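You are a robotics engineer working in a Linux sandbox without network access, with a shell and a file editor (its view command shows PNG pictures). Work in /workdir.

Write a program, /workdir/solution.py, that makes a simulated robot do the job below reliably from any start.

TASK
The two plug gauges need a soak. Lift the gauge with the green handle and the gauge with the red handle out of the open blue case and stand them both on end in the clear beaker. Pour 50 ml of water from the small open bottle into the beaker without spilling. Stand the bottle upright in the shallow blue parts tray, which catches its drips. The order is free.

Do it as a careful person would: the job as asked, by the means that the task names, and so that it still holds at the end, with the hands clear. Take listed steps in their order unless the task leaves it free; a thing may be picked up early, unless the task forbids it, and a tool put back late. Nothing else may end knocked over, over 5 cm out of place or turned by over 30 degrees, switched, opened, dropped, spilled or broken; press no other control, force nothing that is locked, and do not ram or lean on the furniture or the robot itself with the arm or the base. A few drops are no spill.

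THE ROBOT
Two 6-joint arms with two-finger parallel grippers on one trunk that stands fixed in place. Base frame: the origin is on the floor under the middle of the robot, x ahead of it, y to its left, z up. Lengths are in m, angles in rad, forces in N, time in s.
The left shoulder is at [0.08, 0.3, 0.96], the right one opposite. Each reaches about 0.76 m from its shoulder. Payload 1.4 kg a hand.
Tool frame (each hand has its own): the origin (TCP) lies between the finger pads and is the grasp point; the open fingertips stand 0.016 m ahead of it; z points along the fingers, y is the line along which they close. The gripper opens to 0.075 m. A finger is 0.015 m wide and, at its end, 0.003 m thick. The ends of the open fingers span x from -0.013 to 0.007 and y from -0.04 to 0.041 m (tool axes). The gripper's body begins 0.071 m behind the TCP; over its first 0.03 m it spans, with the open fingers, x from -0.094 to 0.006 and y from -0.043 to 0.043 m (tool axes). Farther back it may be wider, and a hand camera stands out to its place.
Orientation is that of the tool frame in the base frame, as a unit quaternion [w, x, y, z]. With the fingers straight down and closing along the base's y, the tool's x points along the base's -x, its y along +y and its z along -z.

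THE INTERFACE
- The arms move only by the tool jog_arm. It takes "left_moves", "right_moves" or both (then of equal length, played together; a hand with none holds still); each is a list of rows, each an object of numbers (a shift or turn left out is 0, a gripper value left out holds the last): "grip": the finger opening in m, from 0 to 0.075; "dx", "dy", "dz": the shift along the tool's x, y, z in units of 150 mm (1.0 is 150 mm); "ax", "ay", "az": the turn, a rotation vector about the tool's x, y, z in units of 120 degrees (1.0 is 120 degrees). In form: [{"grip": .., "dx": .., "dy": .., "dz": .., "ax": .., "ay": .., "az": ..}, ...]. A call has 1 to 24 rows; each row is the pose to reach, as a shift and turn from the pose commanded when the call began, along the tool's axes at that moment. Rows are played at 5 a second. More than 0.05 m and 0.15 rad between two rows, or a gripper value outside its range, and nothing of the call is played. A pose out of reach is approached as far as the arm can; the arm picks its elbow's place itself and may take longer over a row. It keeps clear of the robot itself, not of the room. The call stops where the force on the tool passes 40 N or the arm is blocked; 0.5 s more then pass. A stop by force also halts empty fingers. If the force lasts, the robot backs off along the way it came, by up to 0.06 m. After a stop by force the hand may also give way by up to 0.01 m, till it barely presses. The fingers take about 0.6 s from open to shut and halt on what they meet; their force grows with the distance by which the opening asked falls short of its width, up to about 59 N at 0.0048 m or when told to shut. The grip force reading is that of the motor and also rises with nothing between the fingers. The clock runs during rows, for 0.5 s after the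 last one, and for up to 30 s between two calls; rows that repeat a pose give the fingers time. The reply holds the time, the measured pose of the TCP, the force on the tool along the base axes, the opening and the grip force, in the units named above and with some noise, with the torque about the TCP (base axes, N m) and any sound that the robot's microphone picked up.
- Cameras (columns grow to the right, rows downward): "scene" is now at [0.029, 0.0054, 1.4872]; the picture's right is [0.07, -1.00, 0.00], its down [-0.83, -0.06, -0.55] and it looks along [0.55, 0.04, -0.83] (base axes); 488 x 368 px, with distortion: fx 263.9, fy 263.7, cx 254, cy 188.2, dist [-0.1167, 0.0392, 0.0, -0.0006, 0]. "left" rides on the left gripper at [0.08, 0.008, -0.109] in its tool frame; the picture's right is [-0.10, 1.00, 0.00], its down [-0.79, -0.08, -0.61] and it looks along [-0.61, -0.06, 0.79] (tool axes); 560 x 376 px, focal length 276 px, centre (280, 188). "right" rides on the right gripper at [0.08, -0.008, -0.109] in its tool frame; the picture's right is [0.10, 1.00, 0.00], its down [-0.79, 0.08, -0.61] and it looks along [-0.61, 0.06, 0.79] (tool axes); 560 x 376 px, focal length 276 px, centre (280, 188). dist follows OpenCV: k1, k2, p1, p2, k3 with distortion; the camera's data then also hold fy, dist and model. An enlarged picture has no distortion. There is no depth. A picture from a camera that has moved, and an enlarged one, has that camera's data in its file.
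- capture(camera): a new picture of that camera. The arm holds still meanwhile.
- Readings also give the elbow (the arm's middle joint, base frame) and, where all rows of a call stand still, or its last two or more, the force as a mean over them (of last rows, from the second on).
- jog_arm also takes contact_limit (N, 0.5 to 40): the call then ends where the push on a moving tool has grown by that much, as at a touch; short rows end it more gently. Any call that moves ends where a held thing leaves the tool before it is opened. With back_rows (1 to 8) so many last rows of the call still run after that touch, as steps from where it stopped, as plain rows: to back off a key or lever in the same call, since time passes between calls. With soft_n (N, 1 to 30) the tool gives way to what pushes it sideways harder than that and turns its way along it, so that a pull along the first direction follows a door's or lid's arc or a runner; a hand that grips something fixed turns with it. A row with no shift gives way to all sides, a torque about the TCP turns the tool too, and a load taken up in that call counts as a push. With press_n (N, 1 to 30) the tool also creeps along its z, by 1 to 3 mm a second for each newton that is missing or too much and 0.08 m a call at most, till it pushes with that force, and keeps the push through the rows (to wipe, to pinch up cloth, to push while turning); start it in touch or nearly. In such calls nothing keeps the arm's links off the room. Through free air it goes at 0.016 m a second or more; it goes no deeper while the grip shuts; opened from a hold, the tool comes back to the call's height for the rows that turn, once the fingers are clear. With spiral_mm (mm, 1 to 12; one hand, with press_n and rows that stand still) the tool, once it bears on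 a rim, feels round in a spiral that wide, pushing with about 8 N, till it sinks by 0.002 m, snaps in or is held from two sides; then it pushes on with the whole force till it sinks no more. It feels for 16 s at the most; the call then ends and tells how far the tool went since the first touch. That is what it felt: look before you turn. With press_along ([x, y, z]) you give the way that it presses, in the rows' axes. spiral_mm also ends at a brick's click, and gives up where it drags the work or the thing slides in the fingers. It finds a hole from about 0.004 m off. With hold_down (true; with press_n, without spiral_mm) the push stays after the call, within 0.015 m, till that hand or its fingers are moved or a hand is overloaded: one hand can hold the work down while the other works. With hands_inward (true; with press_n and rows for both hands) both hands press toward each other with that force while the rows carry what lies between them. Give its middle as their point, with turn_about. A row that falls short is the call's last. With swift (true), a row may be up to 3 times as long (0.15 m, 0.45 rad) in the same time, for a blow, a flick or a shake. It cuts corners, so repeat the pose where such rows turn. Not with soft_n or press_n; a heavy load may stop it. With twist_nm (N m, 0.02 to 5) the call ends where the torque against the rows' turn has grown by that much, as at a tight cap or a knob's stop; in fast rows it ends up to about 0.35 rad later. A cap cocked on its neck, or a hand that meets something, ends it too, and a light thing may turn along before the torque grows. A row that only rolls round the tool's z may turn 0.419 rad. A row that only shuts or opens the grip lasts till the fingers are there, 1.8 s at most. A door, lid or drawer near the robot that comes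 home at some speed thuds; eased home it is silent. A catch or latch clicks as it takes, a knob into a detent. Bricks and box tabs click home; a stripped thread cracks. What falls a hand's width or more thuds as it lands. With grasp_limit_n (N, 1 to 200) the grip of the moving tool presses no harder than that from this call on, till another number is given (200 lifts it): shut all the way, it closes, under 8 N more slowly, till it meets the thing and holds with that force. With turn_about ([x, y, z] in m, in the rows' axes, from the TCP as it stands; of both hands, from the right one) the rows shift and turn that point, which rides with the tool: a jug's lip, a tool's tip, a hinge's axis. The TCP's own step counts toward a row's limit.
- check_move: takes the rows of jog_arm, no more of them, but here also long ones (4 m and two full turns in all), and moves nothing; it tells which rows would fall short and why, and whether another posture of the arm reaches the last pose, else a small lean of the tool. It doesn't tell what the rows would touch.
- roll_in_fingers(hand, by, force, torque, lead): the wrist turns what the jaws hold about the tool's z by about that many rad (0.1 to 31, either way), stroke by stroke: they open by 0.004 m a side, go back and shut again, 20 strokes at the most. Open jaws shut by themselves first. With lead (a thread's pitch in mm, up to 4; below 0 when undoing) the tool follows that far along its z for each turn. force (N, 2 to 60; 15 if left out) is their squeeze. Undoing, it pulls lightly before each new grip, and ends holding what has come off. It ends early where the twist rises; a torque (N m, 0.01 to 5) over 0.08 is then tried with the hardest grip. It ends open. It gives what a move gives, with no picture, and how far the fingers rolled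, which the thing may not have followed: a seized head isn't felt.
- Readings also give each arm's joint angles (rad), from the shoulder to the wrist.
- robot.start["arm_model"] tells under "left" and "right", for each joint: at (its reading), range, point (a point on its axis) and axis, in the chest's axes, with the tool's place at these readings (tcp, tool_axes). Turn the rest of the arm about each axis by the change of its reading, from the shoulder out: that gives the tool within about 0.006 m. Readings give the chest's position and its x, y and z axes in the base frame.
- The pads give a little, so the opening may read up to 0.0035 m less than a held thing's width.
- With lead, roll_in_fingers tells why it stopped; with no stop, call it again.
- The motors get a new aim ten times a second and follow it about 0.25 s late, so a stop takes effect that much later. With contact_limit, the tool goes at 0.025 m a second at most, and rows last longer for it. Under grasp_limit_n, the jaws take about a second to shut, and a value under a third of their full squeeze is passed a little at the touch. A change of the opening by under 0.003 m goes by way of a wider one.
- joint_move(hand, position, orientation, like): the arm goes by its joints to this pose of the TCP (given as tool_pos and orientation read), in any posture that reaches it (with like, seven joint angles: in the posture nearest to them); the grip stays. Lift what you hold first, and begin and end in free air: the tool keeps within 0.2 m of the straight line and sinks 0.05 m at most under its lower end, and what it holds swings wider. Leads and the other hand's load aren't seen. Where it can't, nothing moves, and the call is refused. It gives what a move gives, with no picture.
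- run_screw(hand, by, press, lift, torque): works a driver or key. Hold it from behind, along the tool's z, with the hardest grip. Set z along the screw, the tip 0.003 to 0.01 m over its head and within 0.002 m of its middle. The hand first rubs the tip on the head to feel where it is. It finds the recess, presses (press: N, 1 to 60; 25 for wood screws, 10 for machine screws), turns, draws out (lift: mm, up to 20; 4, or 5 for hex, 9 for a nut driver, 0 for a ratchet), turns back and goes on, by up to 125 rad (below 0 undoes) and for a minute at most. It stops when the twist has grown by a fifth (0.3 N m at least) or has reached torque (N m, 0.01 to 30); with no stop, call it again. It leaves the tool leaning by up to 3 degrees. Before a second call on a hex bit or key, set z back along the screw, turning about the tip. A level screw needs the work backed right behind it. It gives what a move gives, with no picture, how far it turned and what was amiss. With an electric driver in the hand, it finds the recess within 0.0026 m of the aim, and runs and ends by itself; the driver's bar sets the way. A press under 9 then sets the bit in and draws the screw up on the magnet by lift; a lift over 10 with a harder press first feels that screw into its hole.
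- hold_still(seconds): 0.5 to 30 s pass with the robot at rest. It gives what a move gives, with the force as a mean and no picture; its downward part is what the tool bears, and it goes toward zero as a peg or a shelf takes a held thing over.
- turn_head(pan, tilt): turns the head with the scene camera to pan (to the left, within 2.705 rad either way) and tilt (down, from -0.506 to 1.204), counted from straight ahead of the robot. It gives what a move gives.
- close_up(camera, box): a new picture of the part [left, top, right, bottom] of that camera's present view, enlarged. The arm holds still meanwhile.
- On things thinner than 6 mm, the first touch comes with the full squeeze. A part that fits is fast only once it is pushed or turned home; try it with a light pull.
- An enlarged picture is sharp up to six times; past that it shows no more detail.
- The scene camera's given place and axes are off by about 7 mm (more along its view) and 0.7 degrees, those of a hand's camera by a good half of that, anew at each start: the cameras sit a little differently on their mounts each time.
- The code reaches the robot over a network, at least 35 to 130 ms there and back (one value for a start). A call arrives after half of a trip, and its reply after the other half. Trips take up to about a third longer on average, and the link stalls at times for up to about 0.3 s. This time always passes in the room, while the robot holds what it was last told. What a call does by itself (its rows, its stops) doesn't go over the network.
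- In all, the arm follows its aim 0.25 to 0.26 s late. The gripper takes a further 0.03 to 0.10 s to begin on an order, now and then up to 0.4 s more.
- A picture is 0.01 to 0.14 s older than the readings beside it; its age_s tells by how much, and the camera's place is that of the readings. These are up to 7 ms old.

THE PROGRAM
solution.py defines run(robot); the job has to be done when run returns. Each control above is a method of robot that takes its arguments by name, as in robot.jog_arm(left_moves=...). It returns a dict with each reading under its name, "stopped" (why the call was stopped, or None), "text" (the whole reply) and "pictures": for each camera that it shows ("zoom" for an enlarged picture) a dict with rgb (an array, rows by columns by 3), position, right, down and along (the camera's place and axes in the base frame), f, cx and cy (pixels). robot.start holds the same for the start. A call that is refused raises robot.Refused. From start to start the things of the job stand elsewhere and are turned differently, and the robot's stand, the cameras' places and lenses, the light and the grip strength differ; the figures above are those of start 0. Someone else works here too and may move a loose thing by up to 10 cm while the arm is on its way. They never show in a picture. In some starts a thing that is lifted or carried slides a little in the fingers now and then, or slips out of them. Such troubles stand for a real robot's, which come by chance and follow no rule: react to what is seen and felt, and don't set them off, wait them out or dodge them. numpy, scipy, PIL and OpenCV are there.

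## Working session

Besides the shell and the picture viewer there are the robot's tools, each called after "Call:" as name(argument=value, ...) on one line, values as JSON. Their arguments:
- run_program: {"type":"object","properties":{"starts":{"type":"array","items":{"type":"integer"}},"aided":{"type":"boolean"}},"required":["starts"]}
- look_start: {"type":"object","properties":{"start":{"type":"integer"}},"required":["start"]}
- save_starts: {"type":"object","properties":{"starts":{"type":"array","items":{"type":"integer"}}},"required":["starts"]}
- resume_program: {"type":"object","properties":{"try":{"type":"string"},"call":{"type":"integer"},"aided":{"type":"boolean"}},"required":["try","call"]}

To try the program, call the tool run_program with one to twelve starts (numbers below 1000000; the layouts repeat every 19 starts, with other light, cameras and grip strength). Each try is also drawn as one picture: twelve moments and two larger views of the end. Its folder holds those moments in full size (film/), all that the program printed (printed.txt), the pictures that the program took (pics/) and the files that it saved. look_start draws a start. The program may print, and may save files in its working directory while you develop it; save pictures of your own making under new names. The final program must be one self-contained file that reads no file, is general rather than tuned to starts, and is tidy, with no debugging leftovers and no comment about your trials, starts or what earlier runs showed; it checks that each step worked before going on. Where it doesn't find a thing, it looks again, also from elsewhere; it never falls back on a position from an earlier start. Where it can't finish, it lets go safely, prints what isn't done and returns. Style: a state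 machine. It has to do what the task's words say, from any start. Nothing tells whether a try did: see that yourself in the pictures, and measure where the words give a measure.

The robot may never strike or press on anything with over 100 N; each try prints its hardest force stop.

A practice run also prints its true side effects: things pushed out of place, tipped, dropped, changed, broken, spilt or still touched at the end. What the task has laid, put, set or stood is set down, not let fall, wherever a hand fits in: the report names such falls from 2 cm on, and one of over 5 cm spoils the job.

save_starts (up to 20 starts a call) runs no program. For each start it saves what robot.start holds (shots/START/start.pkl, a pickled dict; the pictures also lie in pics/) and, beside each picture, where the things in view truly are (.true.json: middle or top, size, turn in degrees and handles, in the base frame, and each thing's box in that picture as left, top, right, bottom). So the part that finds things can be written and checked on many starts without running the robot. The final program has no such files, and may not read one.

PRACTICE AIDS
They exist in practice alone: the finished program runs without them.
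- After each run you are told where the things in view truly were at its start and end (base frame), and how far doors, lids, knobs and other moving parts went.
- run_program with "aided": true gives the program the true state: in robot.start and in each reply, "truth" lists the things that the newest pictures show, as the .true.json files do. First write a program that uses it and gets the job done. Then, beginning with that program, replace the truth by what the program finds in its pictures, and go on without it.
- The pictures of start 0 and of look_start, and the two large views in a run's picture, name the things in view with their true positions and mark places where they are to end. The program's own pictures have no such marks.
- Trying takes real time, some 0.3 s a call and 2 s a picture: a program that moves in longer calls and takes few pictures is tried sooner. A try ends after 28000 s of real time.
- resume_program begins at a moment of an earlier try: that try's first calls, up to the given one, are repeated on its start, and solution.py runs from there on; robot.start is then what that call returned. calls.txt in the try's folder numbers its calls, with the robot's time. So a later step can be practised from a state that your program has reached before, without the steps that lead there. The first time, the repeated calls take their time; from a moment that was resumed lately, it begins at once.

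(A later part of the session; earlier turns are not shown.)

```bash
cd /workdir && sed -n 295,345p src/p5_job.py; echo ------; cat src/p4_plan.py
```

```text
        arm.move(shifted(down, HOVER * UP), step=0.012)
        return self.grip_gauge if self.colour in self.task and not self.setbacks[self.task] else self.survey

    def post_watch(self):
        """Set the left hand's camera to watch the beaker's mouth: with the head, it will see the gauge in depth."""
        arm, beaker = self.left, self.layout.beaker
        arm.error = NO_ERROR
        pose = plan_watch(arm, self.layout, self.eye, self.watch_places)
        if pose is None:
            raise Setback("no place to watch the beaker from")
        self.watch_places.append(pose.p)
        arm.travel(pose, self.layout.obstacles(), grip=WIDE_OPEN)
        arm.settle(0.005)
        self.glance()
        arm.camera.look()
        guess = spot_near_beaker(arm.camera.close_up(placed(ROUND_MOUTH, beaker)), beaker, RIM, 0.001, 8)
        self.correct_left(fit_near_rim(arm.camera.close_up(placed(circle(0.05, RIM[2]), guess)), guess))
        arm.camera.look()
        self.bare_close_ups = self.views_over_beaker()
        return self.carry_gauge

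    def carry_gauge(self):
        arm = self.right
        arm.error = self.error_at_beaker
        plan = self.plan_stand(0.004)
        if plan is None:
            return self.grip_anew
        self.take_gauge_to(plan.high, turn_first=True)
        return self.aim_gauge

    def aim_gauge(self):
        """Bring the gauge exactly over its spot in the beaker."""
        arm = self.right
        for attempt in range(5):
            self.check_gauge()
            self.sight_gauge(0.015 if attempt else 0.04)
            self.stand = self.plan_stand(0.002)
            if self.stand is None:
                return self.grip_anew
            high, pose = self.stand.high, arm.pose
            if flat_distance(high.p, pose.p) < 0.005 and angle_between(high.R[:, 2], pose.R[:, 2]) < 4:
                self.error_at_beaker = arm.error
                return self.stand_gauge
            arm.creep(shifted(high, 0.005 * UP), high)
        raise Setback("the gauge does not come to rest over its spot")

    def stand_gauge(self):
        """Lower the gauge to the beaker's floor, with another look on the way, and let it go."""
        arm, (_, high, middle, (*above, down)) = self.right, self.stand
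        self.way_out = [above[0], middle, high]
        arm.creep(Pose((high.p + middle.p) / 2, middle.R), middle)
------


# ------------------------------------------------------------------------------------------------------------- plans

BOTTLE = np.concatenate([circle(radius, z, 12) for radius, z in
                         [(BOTTLE_RADIUS, z) for z in np.linspace(0, 0.1, 9)] + [(0.019, 0.112), (0.014, 0.123), (0.012, 0.14)]])
CARRY_Z, GAUGE_CARRY_Z, LYING_Z = BENCH_Z + 0.125, BENCH_Z + 0.072, BENCH_Z + HANDLE_FLATS / 2
HOVER, HIGH_HOVER, GRIP_HEIGHT = 0.035, 0.053, 0.083
BOTTLE_GAP, SEARCH_GAP, PICK_GAP, RELEASE_GAP = 0.047, 0.045, 0.029, 0.019
LEAST_BOTTLE_GAP, LEAST_GAP = 0.043, 0.008  # below these the fingers are off the bottle's body, and empty
DROPS = np.arange(0.003, 0.018, 0.002)  # heights over the floor at which a gauge may be let go, if the fingers need room


class Layout:
    """Where the things stand on the bench; None for one that is not there."""

    def __init__(self):
        self.case = self.tray = self.bottle = self.beaker = None

    def obstacles(self, *without):
        found = Obstacles()
        if "bench" not in without:
            found.add_box(standing((1.3, 0), z=BENCH_Z - 0.1), (2, 3, 0.2))
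        edge = max([CONTROLS_Y] + [pose.p[1] + 0.08 for pose in vars(self).values() if pose is not None])
        found.add_box(standing((1.3, edge + 0.5)), (2, 1, 0.22))
        if self.case is not None:
            found.add_box(composed(self.case, CASE_LID), LID_SIZE)
            for middle, size in (*CASE_WALLS, CASE_CATCH):
                found.add_box(composed(self.case, Pose(np.array(middle), np.eye(3))), size)
        if self.tray is not None and "tray" not in without:
            found.add_box(shifted(self.tray, TRAY_SIZE[2] / 2 * UP), TRAY_SIZE)
        if self.bottle is not None and "bottle" not in without:
            found.add_cylinder(self.bottle.p, BOTTLE_RADIUS, BOTTLE_HEIGHT)
        if self.beaker is not None and "beaker" not in without:
            found.add_cylinder(self.beaker.p, BEAKER_RADIUS + 0.002, BEAKER_HEIGHT)
        return found

    def marks(self):
        """For each thing, points round a part that shows it well, and by how many pixels it may shift unheeded."""
        parts = {"case": (corners(CASE_SIZE, CASE_BOX), 3), "tray": (TRAY, 2), "beaker": (circle(0.032), 0),
                 "bottle": (np.r_[circle(0.028, 0.045), circle(0.028, 0.095)], 2)}
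        return {name: (placed(parts[name][0], pose), parts[name][1]) for name, pose in vars(self).items() if pose is not None}

    def bottle_in_tray(self):
        room = np.array(TRAY_SIZE[:2]) / 2 - BOTTLE_RADIUS
        return self.bottle is not None and (np.abs(relative(self.bottle.p, self.tray)[:2]) < room).all()

    def support_z(self, point):
        """The height of what a thing at this place lies on."""
        for thing, size, floor in ((self.case, CASE_SIZE, CASE_FLOOR), (self.tray, TRAY_SIZE, TRAY_FLOOR)):
            if thing is not None and (np.abs(relative(point, thing)[:2]) < np.array(size[:2]) / 2).all():
                return BENCH_Z + floor
        return BENCH_Z


def least_room(obstacles, body, *poses):
    return obstacles.clearance(np.concatenate([placed(body, pose) for pose in poses]))


def best_reachable(arm, options, worth=0.01):
    """The best plan of options (score, poses, plan), where ample reach is `worth` so much; None if none is in reach."""
    best, best_score = None, -math.inf
    for score, poses, plan in sorted(options, key=lambda option: -option[0]):
        if score <= best_score:
            break
        ease = arm.ease(*poses)
        if ease > 0.05 and score - worth * (1 - ease) > best_score:
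            best, best_score = plan, score - worth * (1 - ease)
    return best


def sight_room(eye, target, points):
    """How far a body stays from a line of sight; negative if it is in the way."""
    across = (points - eye) @ turn_between(UP, target - eye)[:, :2]
    return -cv2.pointPolygonTest(cv2.convexHull(1000 * across.astype(np.float32)), (0, 0), True) / 1000


def plan_bottle_grip(arm, layout):
    """Poses to see the bottle from above, to see it from close by, and to grip it."""
    obstacles, body, options = layout.obstacles("bottle"), gripper_points(WIDE_OPEN), []
    for pitch, swing in itertools.product((20, 24, 28, 33, 38), range(-70, 71, 10)):
        heading = arm.bearing(layout.bottle.p) + swing
        R, back = pointing(heading, pitch), -level(heading)
        grip = Pose(layout.bottle.p + GRIP_HEIGHT * UP - 0.002 * R[:, 2], R)
        near = shifted(grip, 0.06 * back + 0.012 * UP)
        high = Pose(grip.p + 0.11 * back + 0.12 * UP, pointing(heading, pitch + 22))
        room = least_room(obstacles, body, near, shifted(grip, 0.03 * back), grip)
        if room > 0.004:
            score = min(room, 0.022) - 1e-4 * abs(swing) - 9e-4 * pitch
            options.append((score, (high, near, grip, shifted(grip, 0.14 * UP)), (high, near, grip)))
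    return best_reachable(arm, options)


def upright_axes(axis, heading):
    """Tool axes along a heading in which a direction of the tool frame points up."""
    R = pointing(heading, 30)
    return turn_between(R @ axis, UP) @ R


def bottle_at(held, foot, heading):
    R = upright_axes(held.R[:, 2], heading)
    return Pose(foot - R @ held.p, R)


def plan_bottle_stand(arm, layout, held, place, eye):
    """The heading to set the bottle down with, so that the hand hides little of the place."""
    obstacles, body, options = layout.obstacles(), gripper_points(WIDE_OPEN), []
    for heading in arm.bearing(place) + np.arange(-70, 71, 10):
        down = bottle_at(held, place, heading)
        high, away = shifted(down, (CARRY_Z - place[2]) * UP), shifted(down, 0.02 * UP - 0.055 * level(heading))
        room = least_room(obstacles, body, down, away)
        if room > 0.002:
            score = min(room, 0.02) + 0.1 * min(sight_room(eye, place, placed(body, high)), 0.06) - 2e-5 * abs(heading + 20)
            options.append((score, (high, down, away), heading))
    return best_reachable(arm, options)


class PourPath:
    """Tool poses that tip the bottle toward a heading while its lip comes over the beaker."""

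    TILTS = np.array([0, 20, 40, 55, 70, 80, 90, 105])
    BACKS = np.array([0.09, 0.066, 0.04, 0.02, 0, -0.003, -0.003, -0.003])  # how far the lip is short of the middle
    PULLS = np.array([0.04, 0.028, 0.016, 0.008, 0, 0, 0, 0])  # and how far it is nearer to the robot, to spare reach

    def __init__(self, held, beaker, toward, skew):
        self.held, self.beaker, self.toward, self.skew = held, beaker, toward, skew
        self.body = np.r_[gripper_points(BOTTLE_GAP), placed(BOTTLE, held)]
        self.lifts = []
        for tilt in self.TILTS:
            points = placed(self.body, self.at(tilt, 0)) - beaker.p
            over = np.hypot(*points[:, :2].T) < BEAKER_RADIUS + (0.014 if tilt > 55 else 0.028)
            clear = BEAKER_HEIGHT - points[over, 2].min(initial=1) + (0.012 if tilt > 55 else 0.025)
            self.lifts.append(max(clear, (CARRY_Z - BENCH_Z + BOTTLE_HEIGHT - BEAKER_HEIGHT) * (1 - tilt / 90)))

    def at(self, tilt, lift=None):
        lift = np.interp(tilt, self.TILTS, self.lifts) if lift is None else lift
        upright, way = upright_axes(self.held.R[:, 2], self.toward + self.skew), level(self.toward)
        lip = placed(BOTTLE_HEIGHT * UP, self.held) + MOUTH_RADIUS * way @ upright
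        R = turn_about(level(self.toward + 90), tilt) @ upright
        short = np.interp(tilt, self.TILTS, self.BACKS) * way + np.interp(tilt, self.TILTS, self.PULLS) * level(0)
        return Pose(self.beaker.p + (BEAKER_HEIGHT + lift) * UP - short - R @ lip, R)

    def holding(self, held):
        return PourPath(held, self.beaker, self.toward, self.skew)

    def stream_room(self):
        """How far the fingers stay from the falling water."""
        pose = self.at(90)
        lip = placed(BOTTLE_HEIGHT * UP, composed(pose, self.held)) - MOUTH_RADIUS * UP
        points = placed(gripper_points(BOTTLE_GAP), pose)
        below = points[points[:, 2] < lip[2] + 0.002]
        return min((sight_room(top, top - UP, below) for top in (lip, lip + 0.02 * level(self.toward)) if len(below)), default=1)

    def between(self, first, last):
        return [self.at(tilt) for tilt in np.linspace(first, last, 2 + int(abs(last - first) / 4))[1:]]


def plan_pour(arm, layout, held, eye):
    """A way to pour that keeps clear of things and lets the head camera see the beaker's foot, if need be from higher up."""
    obstacles, options = layout.obstacles("beaker"), []
    for toward, skew in itertools.product(range(-150, -69, 5), (30, 38, 45, 49, 53, 57, 61, 70)):
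        for rise in (0, 0.01, 0.02):
            path = PourPath(held, shifted(layout.beaker, rise * UP), toward, skew)
            poses = [path.at(tilt) for tilt in (0, 20, 40, 55, 80, 97)]
            room, q = least_room(obstacles, path.body, *poses), arm.kinematics.solve(path.at(90))
            if room < 0.01 or q is None:
                break
            parts = arm.limbs(q) + [placed(path.body, pose) for pose in poses[-2:]]
            sight = min(sight_room(eye, layout.beaker.p + 0.025 * level(0), part) for part in parts)
            score = min(room, 0.03) + np.interp(sight, (-0.1, 0, 0.01), (-0.5, 0, 0.02)) + 3 * min(path.stream_room(), 0.02)
            options.append((score - 0.3 * np.interp(90, path.TILTS, path.lifts) - 1.8 * rise, poses, path))
            if sight > 0:
                break
    return best_reachable(arm, options, 0.025)


# How a lying gauge is gripped: where along it, with which arguments of `over_gauge`, and how far beside its middle.
Style = namedtuple("Style", "place slant lean side offset", defaults=[0])
# The way in: the heights from which the hand has its first and its last look, and the gap with which it then goes down.
Pick = namedtuple("Pick", "style first last gap")


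def over_gauge(heading, slant, lean, side):
    """Tool axes for a lying gauge: the fingers slant toward its steel end, and side 1 has the camera at that end."""
    along = level(heading)
    R = pointing(heading, 90 - slant) @ turn_about(UP, 180 * (side > 0))
    return turn_about(along, lean) @ R


def gauge_grip(gauge, style):
    """The pose in which the fingertips stand beside a lying gauge, level with the underside of its handle."""
    place, slant, lean, side, offset = style
    R = over_gauge(heading_of(gauge.R[:, 0]), slant, lean, side)
    return Pose(placed([place, offset, 0], gauge) - HANDLE_FLATS / 2 * UP - R @ FINGERTIP, R)


def end_styles(slant):
    return [Style(0.0025 - HANDLE_LENGTH / 2, slant, lean, 1) for lean in (0, -8, 8, -15, 15)]


MIDDLE_STYLES = [Style(*style) for style in
                 itertools.product((0.005, 0.02, -0.012), (0, -12, 12, -26, 26), (0, -9, 9, -18, 18), (1, -1))]
# Gaps and offsets, the roomiest first. With the largest offsets a finger lands on the gauge and rakes it from a wall.
STRADDLES = [(PICK_GAP, 0), (0.023, 0), (PICK_GAP, 0.004), (PICK_GAP, -0.004), (0.019, 0)]
RAKES = [(PICK_GAP, side * offset) for offset in (0.007, 0.01, 0.013) for side in (1, -1)]


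def blurred_gripper(gap):
    """The gripper's points, drawn out along the gauge: in that direction the hand's camera is least sure."""
    points = gripper_points(gap, 9)
    return points + np.outer(np.interp(points[:, 0], (-0.003, FINGER_BACK), (-0.004, 0.004)), [1, 0, 0])


def plan_pick(arm, layout, gauge, styles, neighbour=None, least=0.004, missed=()):
    """The way to a lying gauge that is likeliest to work, of those that leave the fingers `least` room from other things.

    Each style that has missed the gauge makes the plan warier, and less ready to grip in the same place again.
    """
    obstacles, options, wariness = layout.obstacles("bench"), [], 0.0007 * min(len(missed), 4)
    if neighbour is not None:
        obstacles.add_box(Pose(placed(GAUGE.mean(axis=0), neighbour), neighbour.R), np.ptp(GAUGE, axis=0))
    bodies, tips = {gap: blurred_gripper(gap) for gap, _ in STRADDLES}, blurred_gripper(SEARCH_GAP)
    tips = tips[tips[:, 2] > -0.01]
    for style in styles:
        ways, repeats = [], sum((style.place, style.side) == (other.place, other.side) for other in missed)
        cost = 1.5e-4 * abs(style.lean) + 7e-5 * abs(style.slant) - 0.1 * min(style.place, 0) + 0.002 * repeats
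        for gap, offset in STRADDLES + RAKES * (least < 0):
            grip, play = gauge_grip(gauge, style._replace(offset=offset)), gap / 2 - HANDLE_RADIUS - abs(offset)
            low_room = least_room(obstacles, tips, shifted(grip, HOVER * UP))
            first, last = (HOVER if low_room > needed else HIGH_HOVER for needed in (0.025, 0.006))
            room = min(least_room(obstacles, tips, shifted(grip, last * UP)),
                       least_room(obstacles, bodies[gap], shifted(grip, 2 * max(-play, 0) * UP)))
            odds = ndtr((room - wariness) / 0.002) * (0.4 + 0.6 * ndtr(play / 0.002))
            score = 0.02 * odds + 0.3 * min(room, 0.012) + 0.3 * min(room, play) - 0.1 * last - cost
            if room > least:
                ways.append((score, (shifted(grip, first * UP), grip), Pick(style._replace(offset=offset), first, last, gap)))
            if room > 0.008:
                break
        options += sorted(ways, key=lambda way: way[0])[-1:]
    return best_reachable(arm, options)


def plan_turning_places(arm, layout, view, slant):
    """Poses on plain, free bench in which a gauge can be gripped by the end of its handle.

    The best come first: midway between the bench's edges, and far enough from the lid for the hand to turn.
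    """
    shade = view.shade(1.0)
    rough = np.hypot(*np.gradient(shade))
    light = np.median(view.sample(shade, circle(0.06) + layout.beaker.p))
    obstacles, spots, places = layout.obstacles("bench"), [], []
    for x, y in itertools.product(np.arange(0.36, 0.65, 0.02), np.arange(-0.48, 0.0, 0.02)):
        patch = np.concatenate([circle(radius, BENCH_Z, 24) for radius in (0.01, 0.025, 0.04, 0.055)]) + [x, y, 0]
        plain = np.sort(view.sample(rough, patch))[-4] < 0.07 and view.sample(shade, patch).min() > light - 0.7
        if plain and view.shows(patch).all() and obstacles.clearance(patch + 0.01 * UP) > 0.02:
            spots.append((x, y))
    for x, y in spots:
        cramped = max(0.15 - obstacles.clearance(np.array([[x, y, BENCH_Z + 0.14]])), 0)
        cost = abs(x - np.median(spots, axis=0)[0]) + 0.4 * abs(y + 0.28) + 3 * cramped
        places += [(cost + 1e-3 * heading, standing((x, y), heading, LYING_Z)) for heading in (70, 85, 100)]
    places.sort(key=lambda place: place[0])
    for styles in (end_styles(slant)[:1], end_styles(slant)[1:]):
        yield from (gauge for _, gauge in places if plan_pick(arm, layout, gauge, styles))


def plan_gauge_lay(arm, layout, view, held, next_slant):
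    """The tool pose that lays the held gauge on the best turning place within reach."""
    slant, side = np.clip(math.degrees(math.asin(held.R[2, 0])), -12, 34), held.R[0, 0]
    obstacles, body = layout.obstacles("bench"), gripper_points(PICK_GAP)
    for needed in (0.025, 0.012):
        for place in plan_turning_places(arm, layout, view, next_slant):
            options = []
            for lean in (0, -8, 8, -16):
                R = over_gauge(heading_of(place.R[:, 0]), slant, lean, side)
                down = Pose(place.p - R @ held.p, R)
                poses = Pose(standing(down.p, z=GAUGE_CARRY_Z).p, R), down
                if least_room(obstacles, body, *poses) > needed:
                    options.append((-5e-4 * abs(lean), poses, down))
            down = best_reachable(arm, options)
            if down is not None:
                return down
    return None


def plan_above(arm, layout, pose):
    """A reachable pose higher up from which the arm can go straight to a pose."""
    obstacles, body, options = layout.obstacles(), gripper_points(SEARCH_GAP), []
    for lift, tip in itertools.product((0.1, 0.07, 0.04), (0, 10, 20, 30)):
        high = Pose(pose.p + lift * UP, turn_about(level(arm.bearing(pose.p) - 90), tip) @ pose.R)
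        if least_room(obstacles, body, high) > 0.015:
            options.append((lift - 0.002 * tip, (high, pose), high))
    return best_reachable(arm, options) or pose


def room_in_beaker(points):
    """The least distance from the wall, for sets of points that are meant to be in or over the beaker."""
    inside = BEAKER_BORE - np.hypot(points[..., 0], points[..., 1])
    return np.maximum(inside, 3 * (points[..., 2] - BEAKER_HEIGHT)).min(axis=-1)


def room_from_gauge(gauge, points):
    x, y, z = np.moveaxis(relative(points, gauge), -1, 0)
    across = np.hypot(y, z) - np.where(x < HANDLE_LENGTH / 2, HANDLE_RADIUS, STEEL_RADIUS)
    return depth_out(np.stack([across, -HANDLE_LENGTH / 2 - x], axis=-1)).min(axis=-1)


def foot_at(held, place, R):
    """The tool pose that brings the held gauge's steel end to a place."""
    return Pose(place - R @ placed(GAUGE_FOOT, held), R)


def plan_watch(arm, layout, eye, tried):
    """A pose, away from those tried, from which a free hand sees the beaker's mouth and does not hide it from the head."""
    mouth, obstacles, body, options = layout.beaker.p + BEAKER_HEIGHT * UP, layout.obstacles(), gripper_points(WIDE_OPEN), []
    for swing, pitch, steeper in itertools.product(range(40, 81, 8), (18, 24, 31), (16, 24, 32)):
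        heading = heading_of(mouth - eye) - swing
        camera, R = mouth - 0.37 * pointing(heading, pitch)[:, 2], pointing(heading, pitch + steeper)
        pose = Pose(camera - R @ HAND_CAMERA, R)
        q = arm.kinematics.solve(pose)
        if q is not None and least_room(obstacles, body, pose) > 0.04:
            sights = [sight_room(eye, mouth + 0.04 * UP, part) for part in (*arm.limbs(q), placed(body, pose))]
            sights.append(0.03 + sight_room(camera, mouth, placed(BOTTLE, layout.bottle)))
            score = min(*sights, 0.055) + 1e-3 * min(swing, 66) + 5e-4 * pitch + 4e-4 * steeper
            options.append((score - 0.012 * sum(np.linalg.norm(pose.p - place) < 0.035 for place in tried), [pose], pose))
    return best_reachable(arm, options)


# Tool poses with the gauge over the beaker, with its steel inside, and on the rest of its way down.
Stand = namedtuple("Stand", "score high middle way_down")


def plan_gauge_stand(arm, layout, held, standing_gauges, eye, reserve):
    """How to lower the held gauge upright into the beaker, in the head's sight and with reach in reserve.

    The first gauge goes to the far side, which leaves room for the second.
    """
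    beaker, obstacles, body, options = layout.beaker.p, layout.obstacles("beaker"), gripper_points(RELEASE_GAP), []
    fingers = body[(body[:, 2] > -0.04) & (body[:, 0] > 0.006) | (body[:, 2] > 0.003)]
    inner = np.r_[fingers, fingers - [0, 0, 0.0024], placed(GAUGE, held)] - placed(GAUGE_FOOT, held)
    spots = np.array(list(itertools.product(np.arange(-0.014, 0.021, 0.002), np.arange(-0.015, 0.016, 0.003), DROPS)))
    bearing, palm = arm.bearing(beaker), body[(body[:, 2] < -0.045) & (body[:, 0] < 0.01)]
    for swing, lean in itertools.product((0, 12, 25, 40), (0, 3, -3, -6, -10)):
        heading = max(bearing - 10, heading_of(beaker - eye) + 30) + swing
        R, flatter, half_flatter = (turn_about(level(heading + 90), lean - less) @ upright_axes(-held.R[:, 0], heading)
                                    for less in (0, 12, 5))
        feet = spots @ turn_about(UP, heading).T + BEAKER_FLOOR * UP
        points = feet[:, None] + np.r_[inner @ R.T, circle(STEEL_RADIUS, -0.008, 6)]
        room = np.min([room_in_beaker(points), *(room_from_gauge(other, beaker + points) for other in standing_gauges)], axis=0)
        scores = np.interp(room, (-0.03, 0.004, 0.0075, 0.03), (-0.06, 0.008, 0.0115, 0.014))
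        scores -= np.interp(spots[:, 2], (0.003, 0.007, 0.017), (0, 0.0015, 0.009)) + 0.001 * abs(lean)
        scores -= 0 if standing_gauges else 0.5 * np.hypot(spots[:, 0] - 0.016, spots[:, 1])
        best = np.argmax(scores)
        spot = beaker + feet[best]
        down = foot_at(held, spot, R)
        around = least_room(obstacles, body, down)
        if room[best] < 0.001 or around < 0.004:
            continue
        way_down = [shifted(down, height * UP) for height in (0.026, 0.014, 0.006, 0)]
        for cost, over, within in ((0, R, R), (0.0002, flatter, R), (0.0005, flatter, half_flatter)):
            high, middle = (foot_at(held, standing(spot, z=BENCH_Z + BEAKER_HEIGHT + height).p, axes)
                            for height, axes in ((0.028, over), (-0.022, within)))
            sight = sight_room(eye, placed(GAUGE_JOINT, composed(middle, held)), placed(palm, middle))
            score = scores[best] + 0.4 * min(around, 0.016) - 2e-5 * abs(swing - 12) - cost
            score += np.interp(sight, (-0.01, 0, 0.006), (-0.012, -0.0015, 0))
            score += 0.0015 * (abs(heading - heading_of(arm.goal.R[:, 2])) < 5)
            reached = [shifted(pose, reserve * level(bearing)) for pose in (way_down[0], middle, high)]
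            options.append((score, reached, Stand(score, high, middle, way_down)))
    return best_reachable(arm, options, 0.003)


def plan_slant(arm, layout, standing_gauges, eye):
    """The slant of the fingers to a gauge with which it is best stood in the beaker."""
    def score(slant):
        gauge = standing((0, 0), z=LYING_Z)
        held = seen_from(gauge_grip(gauge, end_styles(slant)[0]), gauge)
        plan = plan_gauge_stand(arm, layout, held, standing_gauges, eye, 0.012)
        return -1 if plan is None else plan.score
    return max((22, 26, 30, 34), key=score)
```

```bash
cd /workdir && cut -c1-170 runs/043_start47/log.txt | sed -n 1,90p
```

```text
[0 0s] == get_ready look round
[0 2s] set_gap left 0.0601 short [-0.6  0.4 -0.2] beaker [0.416  0.0743]
[1 3s] set_gap left 0.0201 short [-0.6  0.3 -0.2] beaker [0.416  0.0743]
[2 3s] fit_fingertips [-11.   -0.6   3.6]
[2 6s] set_gap right 0.0598 short [0.9 0.9 0.4] beaker [0.416  0.0743]
[3 7s] set_gap right 0.0202 short [1.1 0.8 0.5] beaker [0.416  0.0743]
[4 7s] fit_fingertips [-5.8 -2.1  1.8]
[4 7s] == survey look round
[8 14s] fit_foot_ring [-1.  -0.6] 0.84 ml before 0.0
[8 14s] inspect_beaker ml 0.0 case [ 0.472 -0.101] tray [0.397 0.202] bottle [0.439 0.37 ] beaker [0.418 0.073]
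[8 14s] == grip_bottle pour
[8 14s] plan_bottle_grip -20/24
[10 19s] fit_near_bottle [12.5 13.9  2. ] [ 0.0195 -0.0649  0.9977]
[11 24s] fit_near_bottle [-3.  13.1 12.4] [-0.0856 -0.0384  0.9956]
[12 24s] fit_near_bottle [ 1.7  0.4 -2. ] [-0.0794 -0.0576  0.9952]
[12 29s] squeeze left 0.0474 short [2.2 3.  0.5]
[13 30s] fit_held_bottle [ 0.8 -0.8  0.1] 0.0deg 0.69 est-true [-2.9  4.4  9. ] tilt 1.5 true tilt 5 z [0.913, 1.057] at [ 17.  303.7]
[13 32s] == tip_bottle pour
[13 32s] plan_pour -95 30 [170.  132.2  94.4  66.2  42.3  34.   25.1  14.3] stream 18.5
[15 36s] fit_held_bottle [ 0.1 -0.2  1.4] 0.0deg 0.75 est-true [-0.  -2.3  6.8] tilt 0.7 true tilt 3 z [0.998, 1.142] at [-27.  103.7]
[17 42s] fit_near_foot 0.61 el 49
[17 42s] learn_error [  7.1   3.2 -17.3] [-0.6  4.5  0. ] scene off [ 1.6 -1.4  0. ]
[18 42s] fit_held_bottle [ 2.5  0.8 -2.6] 0.0deg 0.69 est-true [ 6.6 -1.  -8.8] tilt 53.9 true tilt 54 z [0.937, 1.069] at [-3.  90.7]
[19 46s] == pour pour
[20 46s] fit_foot_ring [-1.  -0.6] 0.85 ml before 0.0 tilt 72.8
[21 46s] fit_held_bottle [ 0.   0.2 -0.1] 0.0deg 0.72 est-true [ 5.2 -0.9 -9.5] tilt 72.8 true tilt 73 z [0.967, 1.068] at [ 2.  69.7]
[22 50s] fit_foot_ring [-1.  -0.6] 0.85 ml before 0.0 tilt 74.7
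[23 50s] fit_held_bottle [ 0.4  0.5 -0.1] 0.0deg 0.68 est-true [ 4.2 -3.2 -9.3] tilt 74.7 true tilt 75 z [0.969, 1.066] at [ 3.  72.7]
[24 54s] fit_foot_ring [-1.  -0.6] 0.85 ml before -0.5 tilt 76.7
[25 54s] fit_held_bottle [0.  0.3 0.2] 0.0deg 0.65 est-true [  3.6  -3.6 -10. ] tilt 76.7 true tilt 77 z [0.973, 1.066] at [ 3.  71.7]
[26 58s] fit_foot_ring [-1.  -0.6] 0.85 ml before -0.0 tilt 78.7
[27 58s] fit_held_bottle [0.2 0.3 0.7] 0.0deg 0.65 est-true [  3.7  -3.6 -10.8] tilt 78.7 true tilt 79 z [0.975, 1.064] at [ 3.  70.7]
[28 62s] fit_foot_ring [-1.  -0.6] 0.85 ml before -0.0 tilt 80.4
[29 62s] fit_held_bottle [-0.   0.6  0.4] 0.0deg 0.64 est-true [  4.4  -3.7 -10.2] tilt 80.4 true tilt 81 z [0.979, 1.064] at [ 2.  70.7]
[30 66s] fit_foot_ring [-1.  -0.6] 0.85 ml before 0.0 tilt 82.4
[31 66s] fit_held_bottle [0.2 0.6 0.4] 0.0deg 0.64 est-true [  3.9  -3.3 -10.6] tilt 82.4 true tilt 83 z [0.981, 1.061] at [ 3.  70.7]
[32 70s] fit_foot_ring [-1.  -0.6] 0.84 ml before 0.0 tilt 84.5
[33 70s] fit_held_bottle [0.  0.5 0.4] 0.0deg 0.61 est-true [  4.1  -3.9 -11.3] tilt 84.5 true tilt 85 z [0.984, 1.059] at [ 3.  71.7]
[34 74s] fit_foot_ring [ 0.  -0.4] 0.82 ml before -0.0 tilt 86.2
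[35 76s] fit_foot_ring [-0.3 -0.4] 0.80 ml before 18.6 tilt 86.2
[36 78s] fit_foot_ring [-0.2 -0.4] 0.74 ml before 15.9 tilt 86.2
[37 78s] fit_held_bottle [0.2 0.4 0.4] 0.0deg 0.61 est-true [  2.9  -3.8 -11. ] tilt 86.2 true tilt 87 z [0.986, 1.058] at [ 4.  70.7]
[38 82s] fit_foot_ring [ 1.9 -0.4] 0.70 ml before 14.2 tilt 88.4
[39 84s] fit_foot_ring [ 1.1 -0.2] 0.80 ml before 50.1 tilt 88.4
[40 85s] fit_foot_ring [ 0.9 -0.2] 0.80 ml before 43.6 tilt 88.4
[41 86s] fit_foot_ring [ 0.9 -0.2] 0.80 ml before 37.1 tilt 88.4
[42 87s] fit_foot_ring [ 0.9 -0.2] 0.80 ml before 36.0 tilt 88.4
[43 88s] fit_foot_ring [ 0.9 -0.2] 0.80 ml before 34.7 tilt 88.4
[44 88s] fit_held_bottle [0.2 0.4 0.5] 0.0deg 0.60 est-true [  2.6  -3.3 -11.7] tilt 88.4 true tilt 89 z [0.991, 1.057] at [ 5.  69.7]
[45 92s] fit_foot_ring [ 1.7 -0.2] 0.72 ml before 34.6 tilt 90.0
[46 94s] fit_foot_ring [ 1.7 -0.2] 0.72 ml before 48.8 tilt 90.0
[47 96s] fit_foot_ring [ 1.6 -0.1] 0.76 ml before 48.5 tilt 90.1
[48 97s] fit_foot_ring [ 1.6 -0.1] 0.74 ml before 48.3 tilt 90.1
[49 98s] fit_foot_ring [ 1.6 -0.1] 0.76 ml before 47.6 tilt 90.1
[50 99s] fit_foot_ring [ 1.6 -0.1] 0.76 ml before 46.8 tilt 90.1
[51 99s] fit_held_bottle [0.2 0.7 0.5] 0.0deg 0.59 est-true [  3.1  -3.2 -11.7] tilt 90.1 true tilt 91 z [0.993, 1.058] at [ 5.  69.7]
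[52 103s] fit_foot_ring [ 1.7 -0. ] 0.72 ml before 46.7 tilt 90.2
[53 105s] fit_foot_ring [ 1.6 -0. ] 0.73 ml before 47.8 tilt 90.2
[54 106s] fit_foot_ring [ 1.6 -0. ] 0.73 ml before 47.6 tilt 90.2
[55 107s] fit_foot_ring [ 1.7 -0. ] 0.73 ml before 47.3 tilt 90.2
[56 108s] fit_foot_ring [ 1.6 -0. ] 0.73 ml before 47.5 tilt 90.2
[57 110s] fit_foot_ring [ 1.6 -0. ] 0.73 ml before 47.3 tilt 90.2
[58 110s] fit_held_bottle [-0.1  0.8  0.5] 0.0deg 0.60 est-true [  3.   -3.7 -11.2] tilt 90.2 true tilt 91 z [0.993, 1.059] at [ 5.  69.7]
[59 114s] fit_foot_ring [ 1.7 -0. ] 0.72 ml before 47.3 tilt 90.2
[60 116s] fit_foot_ring [ 1.7 -0. ] 0.72 ml before 47.9 tilt 90.2
[61 117s] fit_foot_ring [ 1.7 -0. ] 0.72 ml before 47.8 tilt 90.2
[62 118s] fit_foot_ring [ 1.6 -0. ] 0.73 ml before 47.9 tilt 90.2
[63 119s] fit_foot_ring [ 1.6 -0. ] 0.74 ml before 47.8 tilt 90.2
[64 120s] fit_foot_ring [ 1.6 -0. ] 0.73 ml before 47.5 tilt 90.2
[65 120s] fit_held_bottle [-0.1  0.7  0.5] 0.0deg 0.61 est-true [  3.1  -3.1 -11.2] tilt 90.2 true tilt 91 z [0.994, 1.059] at [ 5.  68.7]
[66 124s] fit_foot_ring [ 2.2 -0.1] 0.71 ml before 47.2 tilt 90.9
[67 126s] fit_foot_ring [ 2.3 -0.1] 0.71 ml before 56.1 tilt 90.9
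[68 128s] fit_foot_ring [ 2.1 -0.2] 0.68 ml before 57.5 tilt 90.9
[68 128s] == right_bottle pour
[68 133s] == survey pour
[71 138s] fit_foot_ring [2.1 0. ] 0.77 ml before 56.1 tilt 0.8
[71 138s] inspect_beaker ml 55.3 case [ 0.472 -0.101] tray [0.397 0.203] bottle None beaker [0.418 0.073]
[71 138s] == stand_bottle stand the bottle
[72 142s] fit_held_bottle [-2.3 -1.3  3.8] 0.0deg 0.70 est-true [  6.2   0.9 -12.9] tilt 1.4 true tilt 2 z [1.016, 1.159] at [-25.  126.7]
[74 145s] fit_held_bottle [0.1 0.9 0. ] 0.0deg 0.72 est-true [  6.7   2.6 -13.7] tilt 1.1 true tilt 2 z [0.932, 1.074] at [-28.  127.7]
[75 158s] lower_till_touch True at [0.3974 0.2037 0.955 ] lag 1.2 pressing [ 1.  -1.9 10.5] steps [ 3.5  2.7  1.8  3.2  2.9  3.8  2.9  4.2  1.7  0.3 -0.1 -0.2]
[76 159s] set_gap left 0.0749 short [ 0.1 -1.8  3.9] beaker [0.416  0.0743]
[76 161s] == survey stand the bottle
[79 168s] fit_standing_bottle [0.3974 0.1935] 0.39
[80 168s] inspect_beaker ml 55.3 case [ 0.472 -0.101] tray [0.399 0.201] bottle [0.397 0.193] beaker [0.418 0.073]
[80 168s] == seek_gauge stand the red gauge
[82 168s] find_resting_gauge red in case [-27.7  12.2   9.7] -90 pitch 0 est-true [ 1.5 -0.2 -0.3]
[83 168s] find_resting_gauge green in case [22.3 12.2  9.7] -90 pitch 0 est-true [ 1.5 -0.3 -0.3]
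[83 168s] plan_slant 34
[83 168s] == grip_gauge stand the red gauge
```

```bash
cd /workdir && grep -n "stand the green" runs/043_start47/log.txt | head -5; awk 'NR>=90' runs/043_start47/log.txt | cut -c1-210 | grep -n -E "learn_error|cross_sights|spot_held|fit_held_gauge|==|plan_gauge_stand|squeeze" | sed -n 1,75p
```

```text
298:[187 526s] == seek_gauge stand the green gauge
301:[189 526s] == grip_gauge stand the green gauge
309:[193 552s] == lay_gauge stand the green gauge
313:[195 575s] == grip_gauge stand the green gauge
321:[198 599s] == post_watch stand the green gauge
1:[83 168s] == grip_gauge stand the red gauge
7:[86 194s] squeeze right 0.014 short [2.4 0.3 7.1]
8:[87 196s] fit_held_gauge [8.6 0.  0.5] 1.2deg 0.68 end [-41.9  -0.   17.6] slant -12 est-true [-3.4 10.3  4.9] lean 90 true tilt 29 z [0.91, 0.929] at [  26.  -174.3]
9:[87 196s] == lay_gauge stand the red gauge
10:[88 206s] fit_held_gauge [ 2.8  0.  -0.2] 0.4deg 0.65 end [-39.2  -0.3  17. ] slant -12 est-true [-1.7  2.7  3.2] lean 90 true tilt 32 z [0.923, 0.947] at [  27.  -342.3]
13:[89 216s] == grip_gauge stand the red gauge
18:[90 231s] squeeze right 0.0135 short [0.9 0.6 6.5]
19:[91 232s] fit_held_gauge [ 1.1  0.  -0.7] 1.0deg 0.89 end [-0.5 -0.2  9.8] slant 34 est-true [-3.1 -2.1  5.9] lean 91 true tilt 30 z [0.903, 0.924] at [  26.  -341.3]
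20:[91 232s] == post_watch stand the red gauge
23:[95 237s] learn_error [-2.1  9.7 -5.9] [0.  1.9 0. ] scene off [ 1.7 -1.4  0. ]
24:[98 237s] == carry_gauge stand the red gauge
25:[98 237s] plan_gauge_stand 52/34 /34 /34 score 17.5 room 7.1 [] foot [16.  -0.2  6. ] lean 0
26:[98 248s] == aim_gauge stand the red gauge
27:[99 248s] fit_held_gauge [-1.2 -0.  -0. ] 0.1deg 0.76 end [-1.5 -0.2  9.2] slant 34 est-true [-6.6  6.1 14.3] lean 1 true tilt 90 z [0.985, 1.065] at [18.   4.7]
28:[102 248s] cross_sights shares [np.float64(0.53), np.float64(0.94)] discord 0.9 lean [ 2.  -1.2]
30:[102 248s] plan_gauge_stand 52/34 /34 /34 score 19.1 room 7.2 [] foot [16.  -0.2  6. ] lean 0
32:[103 251s] fit_held_gauge [ 0.3  0.  -0.1] 0.1deg 0.82 end [-1.2 -0.3  9.3] slant 34 est-true [ 1.  -1.8  0.3] lean 1 true tilt 87 z [1.0, 1.081] at [ 8.  13.7]
33:[106 251s] cross_sights shares [np.float64(0.48), np.float64(0.88)] discord 1.5 lean [-0.3 -1.8]
35:[106 251s] plan_gauge_stand 52/34 /34 /34 score 19.0 room 7.1 [] foot [16.  -0.2  6. ] lean 0
36:[106 251s] == stand red 0
38:[109 255s] cross_sights shares [np.float64(0.43), np.float64(0.96)] discord 1.0 lean [-2.3  0.2]
63:[110 292s] squeeze right 0.0135 short [-1.3 -0.5 -4.6]
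64:[110 298s] == aim_gauge stand the red gauge
65:[111 298s] fit_held_gauge [-3.4 -0.   0.1] 0.8deg 0.72 end [-4.  -0.6  7.5] slant 34 est-true [ 1.6 -1.1 -1.4] lean 1 true tilt 90 z [1.002, 1.082] at [ 7.  12.8]
66:[114 298s] cross_sights shares [np.float64(0.5), np.float64(0.84)] discord 3.8 lean [1.9 0.5]
68:[114 298s] plan_gauge_stand 51/34 /34 /34 score 18.1 room 7.0 [] foot [16. -0.  8.] lean 0
69:[114 298s] == stand red 1
71:[117 302s] cross_sights shares [np.float64(0.51), np.float64(0.96)] discord 1.7 lean [-2.7 -0.2]
80:[118 318s] squeeze right 0.0136 short [-1.3 -1.2 -4.1]
81:[118 324s] == aim_gauge stand the red gauge
82:[119 324s] fit_held_gauge [ 3.5 -0.   0. ] 0.1deg 0.82 end [-1.1 -0.7  9.4] slant 34 est-true [-1.1 -0.1 -2.2] lean 1 true tilt 90 z [0.996, 1.076] at [10.   8.8]
83:[122 324s] cross_sights shares [np.float64(0.48), np.float64(0.94)] discord 1.3 lean [ 2.4 -0.2]
85:[122 324s] plan_gauge_stand 51/34 /34 /34 score 18.8 room 6.9 [] foot [16. -0.  6.] lean 0
86:[122 324s] == stand red 2
88:[125 328s] cross_sights shares [np.float64(0.53), np.float64(0.96)] discord 1.6 lean [-2.2 -0.3]
97:[126 346s] squeeze right 0.0138 short [-0.2 -0.1 -3.9]
98:[126 352s] == aim_gauge stand the red gauge
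99:[127 352s] fit_held_gauge [-0.5  0.   0.8] 0.8deg 0.80 end [-1.5 -0.2  9.2] slant 34 est-true [ 1.4 -1.4 -1.6] lean 1 true tilt 89 z [1.0, 1.081] at [ 8.  11.8]
100:[130 352s] cross_sights shares [np.float64(0.5), np.float64(0.94)] discord 1.8 lean [1.2 0.8]
102:[130 352s] plan_gauge_stand 50/34 /34 /22 score 18.9 room 7.2 [] foot [16.   0.1  6. ] lean 0
104:[131 354s] fit_held_gauge [-1.  -0.  -0.5] 0.1deg 0.66 end [-2.3 -0.7  8.6] slant 34 est-true [-1.2 -0.8  3.5] lean 10 true tilt 97 z [0.997, 1.079] at [5.  5.8]
105:[134 354s] cross_sights shares [np.float64(0.81), np.float64(0.84)] discord 3.9 lean [6.6 7.5]
107:[134 354s] plan_gauge_stand 50/34 /34 /22 score 18.3 room 6.9 [] foot [16.   0.1  6. ] lean 0
108:[134 354s] == stand red 3
110:[137 359s] cross_sights shares [np.float64(0.52), np.float64(0.96)] discord 1.9 lean [-1.  -0.6]
119:[138 376s] squeeze right 0.0136 short [-1.2 -2.3 -5.9]
120:[138 382s] == aim_gauge stand the red gauge
121:[139 382s] fit_held_gauge [-0.1 -0.  -1. ] 1.9deg 0.68 end [-2.4 -0.8  8.6] slant 34 est-true [-2.2 -0.7  1.2] lean 11 true tilt 101 z [0.994, 1.077] at [8.  5.8]
122:[142 382s] cross_sights shares [np.float64(0.76), np.float64(0.86)] discord 2.6 lean [10.5  8.8]
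124:[142 382s] plan_gauge_stand 52/34 /34 /22 score 18.5 room 6.8 [] foot [16.  -0.2  6. ] lean 0
125:[142 382s] == stand red 4
127:[145 386s] cross_sights shares [np.float64(0.55), np.float64(0.96)] discord 1.6 lean [-1.7 -0.3]
136:[146 402s] squeeze right 0.0136 short [-0.2 -1.9 -8. ]
137:[146 408s] == aim_gauge stand the red gauge
138:[147 408s] fit_held_gauge [-1.2  0.   0.8] 0.5deg 0.70 end [-3.4 -0.3  7.9] slant 34 est-true [-0.8 -1.6  1. ] lean 11 true tilt 100 z [0.997, 1.079] at [6.  6.8]
139:[150 408s] cross_sights shares [np.float64(0.79), np.float64(0.84)] discord 3.7 lean [9.5 9.9]
141:[150 408s] plan_gauge_stand 51/34 /34 /22 score 18.5 room 6.9 [] foot [16.  -0.1  6. ] lean 0
142:[150 408s] == stand red 5
144:[153 412s] cross_sights shares [np.float64(0.55), np.float64(0.96)] discord 2.0 lean [-2.2  0.3]
153:[154 429s] squeeze right 0.0135 short [-1.  -1.3 -8.6]
154:[154 434s] == aim_gauge stand the red gauge
155:[155 434s] fit_held_gauge [ 1.6  0.  -0.3] 0.3deg 0.74 end [-2.1 -0.4  8.8] slant 34 est-true [ 2.2 -0.8  2.1] lean 11 true tilt 101 z [0.995, 1.077] at [5.  5.8]
157:[158 434s] cross_sights shares [np.float64(0.87), np.float64(0.84)] discord 3.7 lean [9.9 9.4]
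159:[158 434s] plan_gauge_stand 51/34 /29 /22 score 18.4 room 7.0 [] foot [16.  -0.2  6. ] lean 0
160:[158 434s] == stand red 6
163:[161 439s] cross_sights shares [np.float64(0.83), np.float64(0.94)] discord 1.8 lean [1.7 3.7]
172:[162 455s] squeeze right 0.0119 short [ 0.1 -0.7 -7.3]
173:[162 460s] == aim_gauge stand the red gauge
174:[163 460s] fit_held_gauge [ 0.9  0.  -1.3] 4.4deg 0.75 end [-1.3  0.4  9.3] slant 34 est-true [5.4 2.3 0.2] lean 12 true tilt 104 z [0.996, 1.078] at [ 3.  -0.1]
177:[164 460s] == recover stand the red gauge
178:[164 462s] == survey look round
181:[168 473s] == post_watch stand the red gauge
184:[172 479s] learn_error [  6.8   0.2 -10.4] [-0.8  4.5  0. ] scene off [ 1.  -1.3  0. ]
185:[175 479s] == carry_gauge stand the red gauge
186:[175 479s] plan_gauge_stand 54/34 /29 /22 score 16.4 room 7.2 [] foot [16.  -0.9  8. ] lean 0
```

```bash
cd /workdir && grep -n "def \|^class " src/p1_core.py src/p3_find.py | cut -c1-150; sed -n '/def learn_error/,/^    def /p' src/p1_core.py; sed -n '/^def fit_held_gauge/,/^def find_standing_gauge/p' src/p3_find.py
```

```text
src/p1_core.py:44:class Setback(Exception):
src/p1_core.py:58:def unit(v):
src/p1_core.py:62:def turn(vector):
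src/p1_core.py:66:def turn_vector(matrix):
src/p1_core.py:70:def turn_about(axis, degrees):
src/p1_core.py:74:def turn_between(a, b):
src/p1_core.py:80:def level(degrees):
src/p1_core.py:85:def heading_of(v):
src/p1_core.py:89:def flat_distance(a, b):
src/p1_core.py:93:def pointing(heading, pitch):
src/p1_core.py:100:def shifted(pose, shift):
src/p1_core.py:104:def placed(points, pose):
src/p1_core.py:108:def relative(points, pose):
src/p1_core.py:112:def composed(frame, pose):
src/p1_core.py:116:def seen_from(frame, pose):
src/p1_core.py:120:def angle_between(a, b):
src/p1_core.py:124:def circle(radius, z=0.0, count=36):
src/p1_core.py:129:def gripper_points(gap, across=3):
src/p1_core.py:142:def depth_out(beyond):
src/p1_core.py:147:class Obstacles:
src/p1_core.py:150:    def __init__(self):
src/p1_core.py:153:    def add_cylinder(self, foot, radius, height):
src/p1_core.py:156:    def add_box(self, pose, size):
src/p1_core.py:159:    def distances(self, points):
src/p1_core.py:166:    def clearance(self, points):
src/p1_core.py:175:class Kinematics:
src/p1_core.py:182:    def __init__(self, model, chest):
src/p1_core.py:189:    def chain(self, q):
src/p1_core.py:198:    def pose(self, q):
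src/p1_core.py:201:    def descend(self, goal, q):
src/p1_core.py:218:    def steer(self, point, q):
src/p1_core.py:227:    def solve(self, goal, near=None, within=EXACT):
src/p1_core.py:232:    def ease(self, *poses):
src/p1_core.py:243:class Link:
src/p1_core.py:246:    def __init__(self, robot):
src/p1_core.py:249:    def call(self, name, **arguments):
src/p1_core.py:258:    def wait(self, seconds):
src/p1_core.py:262:class Arm:
src/p1_core.py:269:    def __init__(self, link, side):
src/p1_core.py:277:    def resume(self):
src/p1_core.py:282:    def reading(self, name):
src/p1_core.py:285:    def corrected(self, pose):
src/p1_core.py:289:    def as_read(self, pose):
src/p1_core.py:293:    def read_pose(self):
src/p1_core.py:298:    def pose(self):
src/p1_core.py:302:    def goal(self):
src/p1_core.py:306:    def q(self):
src/p1_core.py:310:    def gap(self):
src/p1_core.py:313:    def bearing(self, point):
src/p1_core.py:316:    def ease(self, *poses):
src/p1_core.py:319:    def limbs(self, q):
src/p1_core.py:325:    def learn_error(self, point, way, true_point, true_way):
src/p1_core.py:330:    def play(self, postures, grip=None):
src/p1_core.py:352:    def move(self, *poses, step=0.025, swing=0.08, grip=None):
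src/p1_core.py:367:    def arcs(self, end):
src/p1_core.py:374:    def low_ways(self, end, turn_first):
src/p1_core.py:386:    def travel(self, goal, obstacles, load=(), grip=None, turn_first=False):
src/p1_core.py:410:    def rise(self, z):
src/p1_core.py:417:    def settle(self, within=0.002):
src/p1_core.py:429:    def creep(self, *poses):
src/p1_core.py:434:    def sink_to(self, z, step=0.002):
src/p1_core.py:440:    def lower_till_touch(self, depth, step=0.003):
src/p1_core.py:451:    def set_gap(self, gap):
src/p1_core.py:454:    def squeeze(self, force):
src/p3_find.py:5:def corners(size, pose=ORIGIN):
src/p3_find.py:9:def rounded_plate(length, width, radius, faces):
src/p3_find.py:15:def standing(point, yaw=0.0, z=BENCH_Z):
src/p3_find.py:19:def on_bench(point, area=WORK_AREA):
src/p3_find.py:23:def flat_box(view, pixels, z):
src/p3_find.py:30:def at_bench_height(view, pose, height):
src/p3_find.py:35:def best_fit(fits):
src/p3_find.py:39:def best_of(fits, least):
src/p3_find.py:59:def find_tray(view, case):
src/p3_find.py:72:def fit_case(view, guess):
src/p3_find.py:78:def find_case(view):
src/p3_find.py:80:    def cover(pose, patch):
src/p3_find.py:93:def label_outline(view, pose):
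src/p3_find.py:101:def spot_bottles(view):
src/p3_find.py:109:def fit_standing_bottle(view, guess):
src/p3_find.py:113:def aimed_at(view, pose, point, patch):
src/p3_find.py:120:def fit_near_bottle(view, guess, within):
src/p3_find.py:129:def fit_held_bottle(view, guess, slides):
src/p3_find.py:135:def both_ways(gauge):
src/p3_find.py:139:def steel_shows(view, gauge):
src/p3_find.py:147:def pitched(heading, pitch):
src/p3_find.py:152:def pitch_of(gauge):
src/p3_find.py:156:def rested(view, gauge, pitch, base):
src/p3_find.py:164:def spot_gauges(view, colour):
src/p3_find.py:166:    def small(patches):
src/p3_find.py:175:def fit_lying_gauge(view, colour, guess, screens):
src/p3_find.py:177:    def in_sight(pose):
src/p3_find.py:187:def off_rim(case, gauge):
src/p3_find.py:194:def leaning_poses(view, flat, case, base):
src/p3_find.py:201:def count_alike(gauge, poses):
src/p3_find.py:205:def find_resting_gauge(view, colour, layout, missed):
src/p3_find.py:207:    def cuts(gauge, radius):
src/p3_find.py:224:def band_outline(band, arc=180):
src/p3_find.py:228:    def outline(view, pose):
src/p3_find.py:236:def rim_outline(width):
src/p3_find.py:241:    def outline(view, pose):
src/p3_find.py:248:def ring_scores(view, band, places, widest=0.008):
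src/p3_find.py:258:def spot_beakers(view):
src/p3_find.py:271:def refit_rim(view, guess):
src/p3_find.py:278:def fit_rim(view, guess):
src/p3_find.py:283:def refraction(view, beaker):
src/p3_find.py:291:def fit_foot_ring(view, guess):
src/p3_find.py:296:def spot_near_beaker(view, guess, band, widest, degrees):
src/p3_find.py:306:def fit_near_rim(view, guess):
src/p3_find.py:312:def fit_near_foot(view, guess):
src/p3_find.py:319:def fit_near_gauge(view, colour, guess, within):
src/p3_find.py:331:def fit_fingertips(views, gaps, tool):
src/p3_find.py:336:    def outline(view, pose):
src/p3_find.py:346:def fit_held_gauge(view, colour, guess):
src/p3_find.py:352:def lower_handle(view, pose):
src/p3_find.py:357:def spot_held_gauge(bare, view, colour, guess, within):
src/p3_find.py:370:    def mean(image, alongs, besides):
src/p3_find.py:383:def cross_sights(views, gauges):
src/p3_find.py:392:def find_standing_gauge(view, colour, beaker, likely_foot, least):
    def learn_error(self, point, way, true_point, true_way):
        """Correct the readings, by which a point and a direction that are tied to the tool seem to be elsewhere."""
        swing, tool = turn_between(way, true_way), self.pose.p
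        self.error = Pose(self.error.p + true_point + swing @ (tool - point) - tool, swing @ self.error.R)

    def play(self, postures, grip=None):
def fit_held_gauge(view, colour, guess):
    paint = view.paint(colour)
    return best_fit(fit_outline(view, paint, silhouette(HANDLE), shifted(guess, slid * guess.R[:, 0]),
                                (0.006, 0, 0.001, 0, 0.02, 0), (16, 8, 4, 3)) for slid in (0, 0.008, -0.008))


def lower_handle(view, pose):
    marks = silhouette(HANDLE)(view, pose)
    return marks[marks[:, 0] > -0.008]


def spot_held_gauge(bare, view, colour, guess, within):
    """Fit a held gauge in the view of a camera that stands still; the fit says nothing about its distance.

    The gauge shows as a change from the bare view: a coloured handle that ends in lighter steel.
    """
    rays = view.rays(np.dstack(np.meshgrid(*map(np.arange, view.size))))
    before = np.dstack([bare.sample(channel, view.pose.p + rays) for channel in cv2.split(bare.rgb)])
    change = cv2.GaussianBlur(np.log((view.rgb + 8) / (before + 8)), (0, 0), 1.2)
    change = np.minimum(np.abs(change - np.median(change, axis=(0, 1))).max(axis=2) / 0.3, 1)
    joint, down = placed(GAUGE_JOINT, guess), guess.R[:, 0]
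    side, sight = unit(np.cross(down, joint - view.pose.p)), turn_between(UP, joint - view.pose.p)
    shifts = np.array(list(itertools.product(np.arange(-within, within, 0.0008), repeat=2))) @ sight[:, :2].T

    def mean(image, alongs, besides):
        points = [joint + along * down + beside * side for along, beside in itertools.product(alongs, besides)]
        return view.sample(image, shifts[:, None] + points).mean(axis=1)

    handle, steel = (np.linspace(-0.02, -0.004, 4), (-0.005, 0, 0.005)), (np.linspace(0.009, 0.027, 5), (-0.003, 0, 0.003))
    around = (handle[0], (-0.0095, 0.0095)), (steel[0], (-0.0075, 0.0075)), ((0.035, 0.039), steel[1])
    paint, shade = view.paint(colour), view.shade(1.2)
    scores = mean(change, *handle) + mean(change, *steel) - 2 * np.mean([mean(change, *part) for part in around], axis=0)
    scores += mean(paint, *handle) - mean(paint, *steel) + np.clip(mean(shade, *steel) - mean(shade, *handle), 0, 0.7)
    guess = shifted(guess, shifts[np.argmax(scores)])
    return fit_outline(view, paint * change, lower_handle, guess, (0.004, 0.004, 0.004, 0, 0.07, 0.07), (10, 6, 4, 3))


def cross_sights(views, gauges):
    """The place of a gauge's joint and its direction, from its poses in two views, and how far the views disagree."""
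    rays = [unit(placed(GAUGE_JOINT, gauge) - view.pose.p) for view, gauge in zip(views, gauges)]
    across = [np.eye(3) - np.outer(ray, ray) for ray in rays]
    joint = np.linalg.solve(sum(across), sum(part @ view.pose.p for part, view in zip(across, views)))
    way = unit(np.cross(*(np.cross(ray, gauge.R[:, 0]) for ray, gauge in zip(rays, gauges))))
    return joint, way * np.sign(-way[2]), 2 * np.linalg.norm(across[0] @ (joint - views[0].pose.p))


def find_standing_gauge(view, colour, beaker, likely_foot, least):
```

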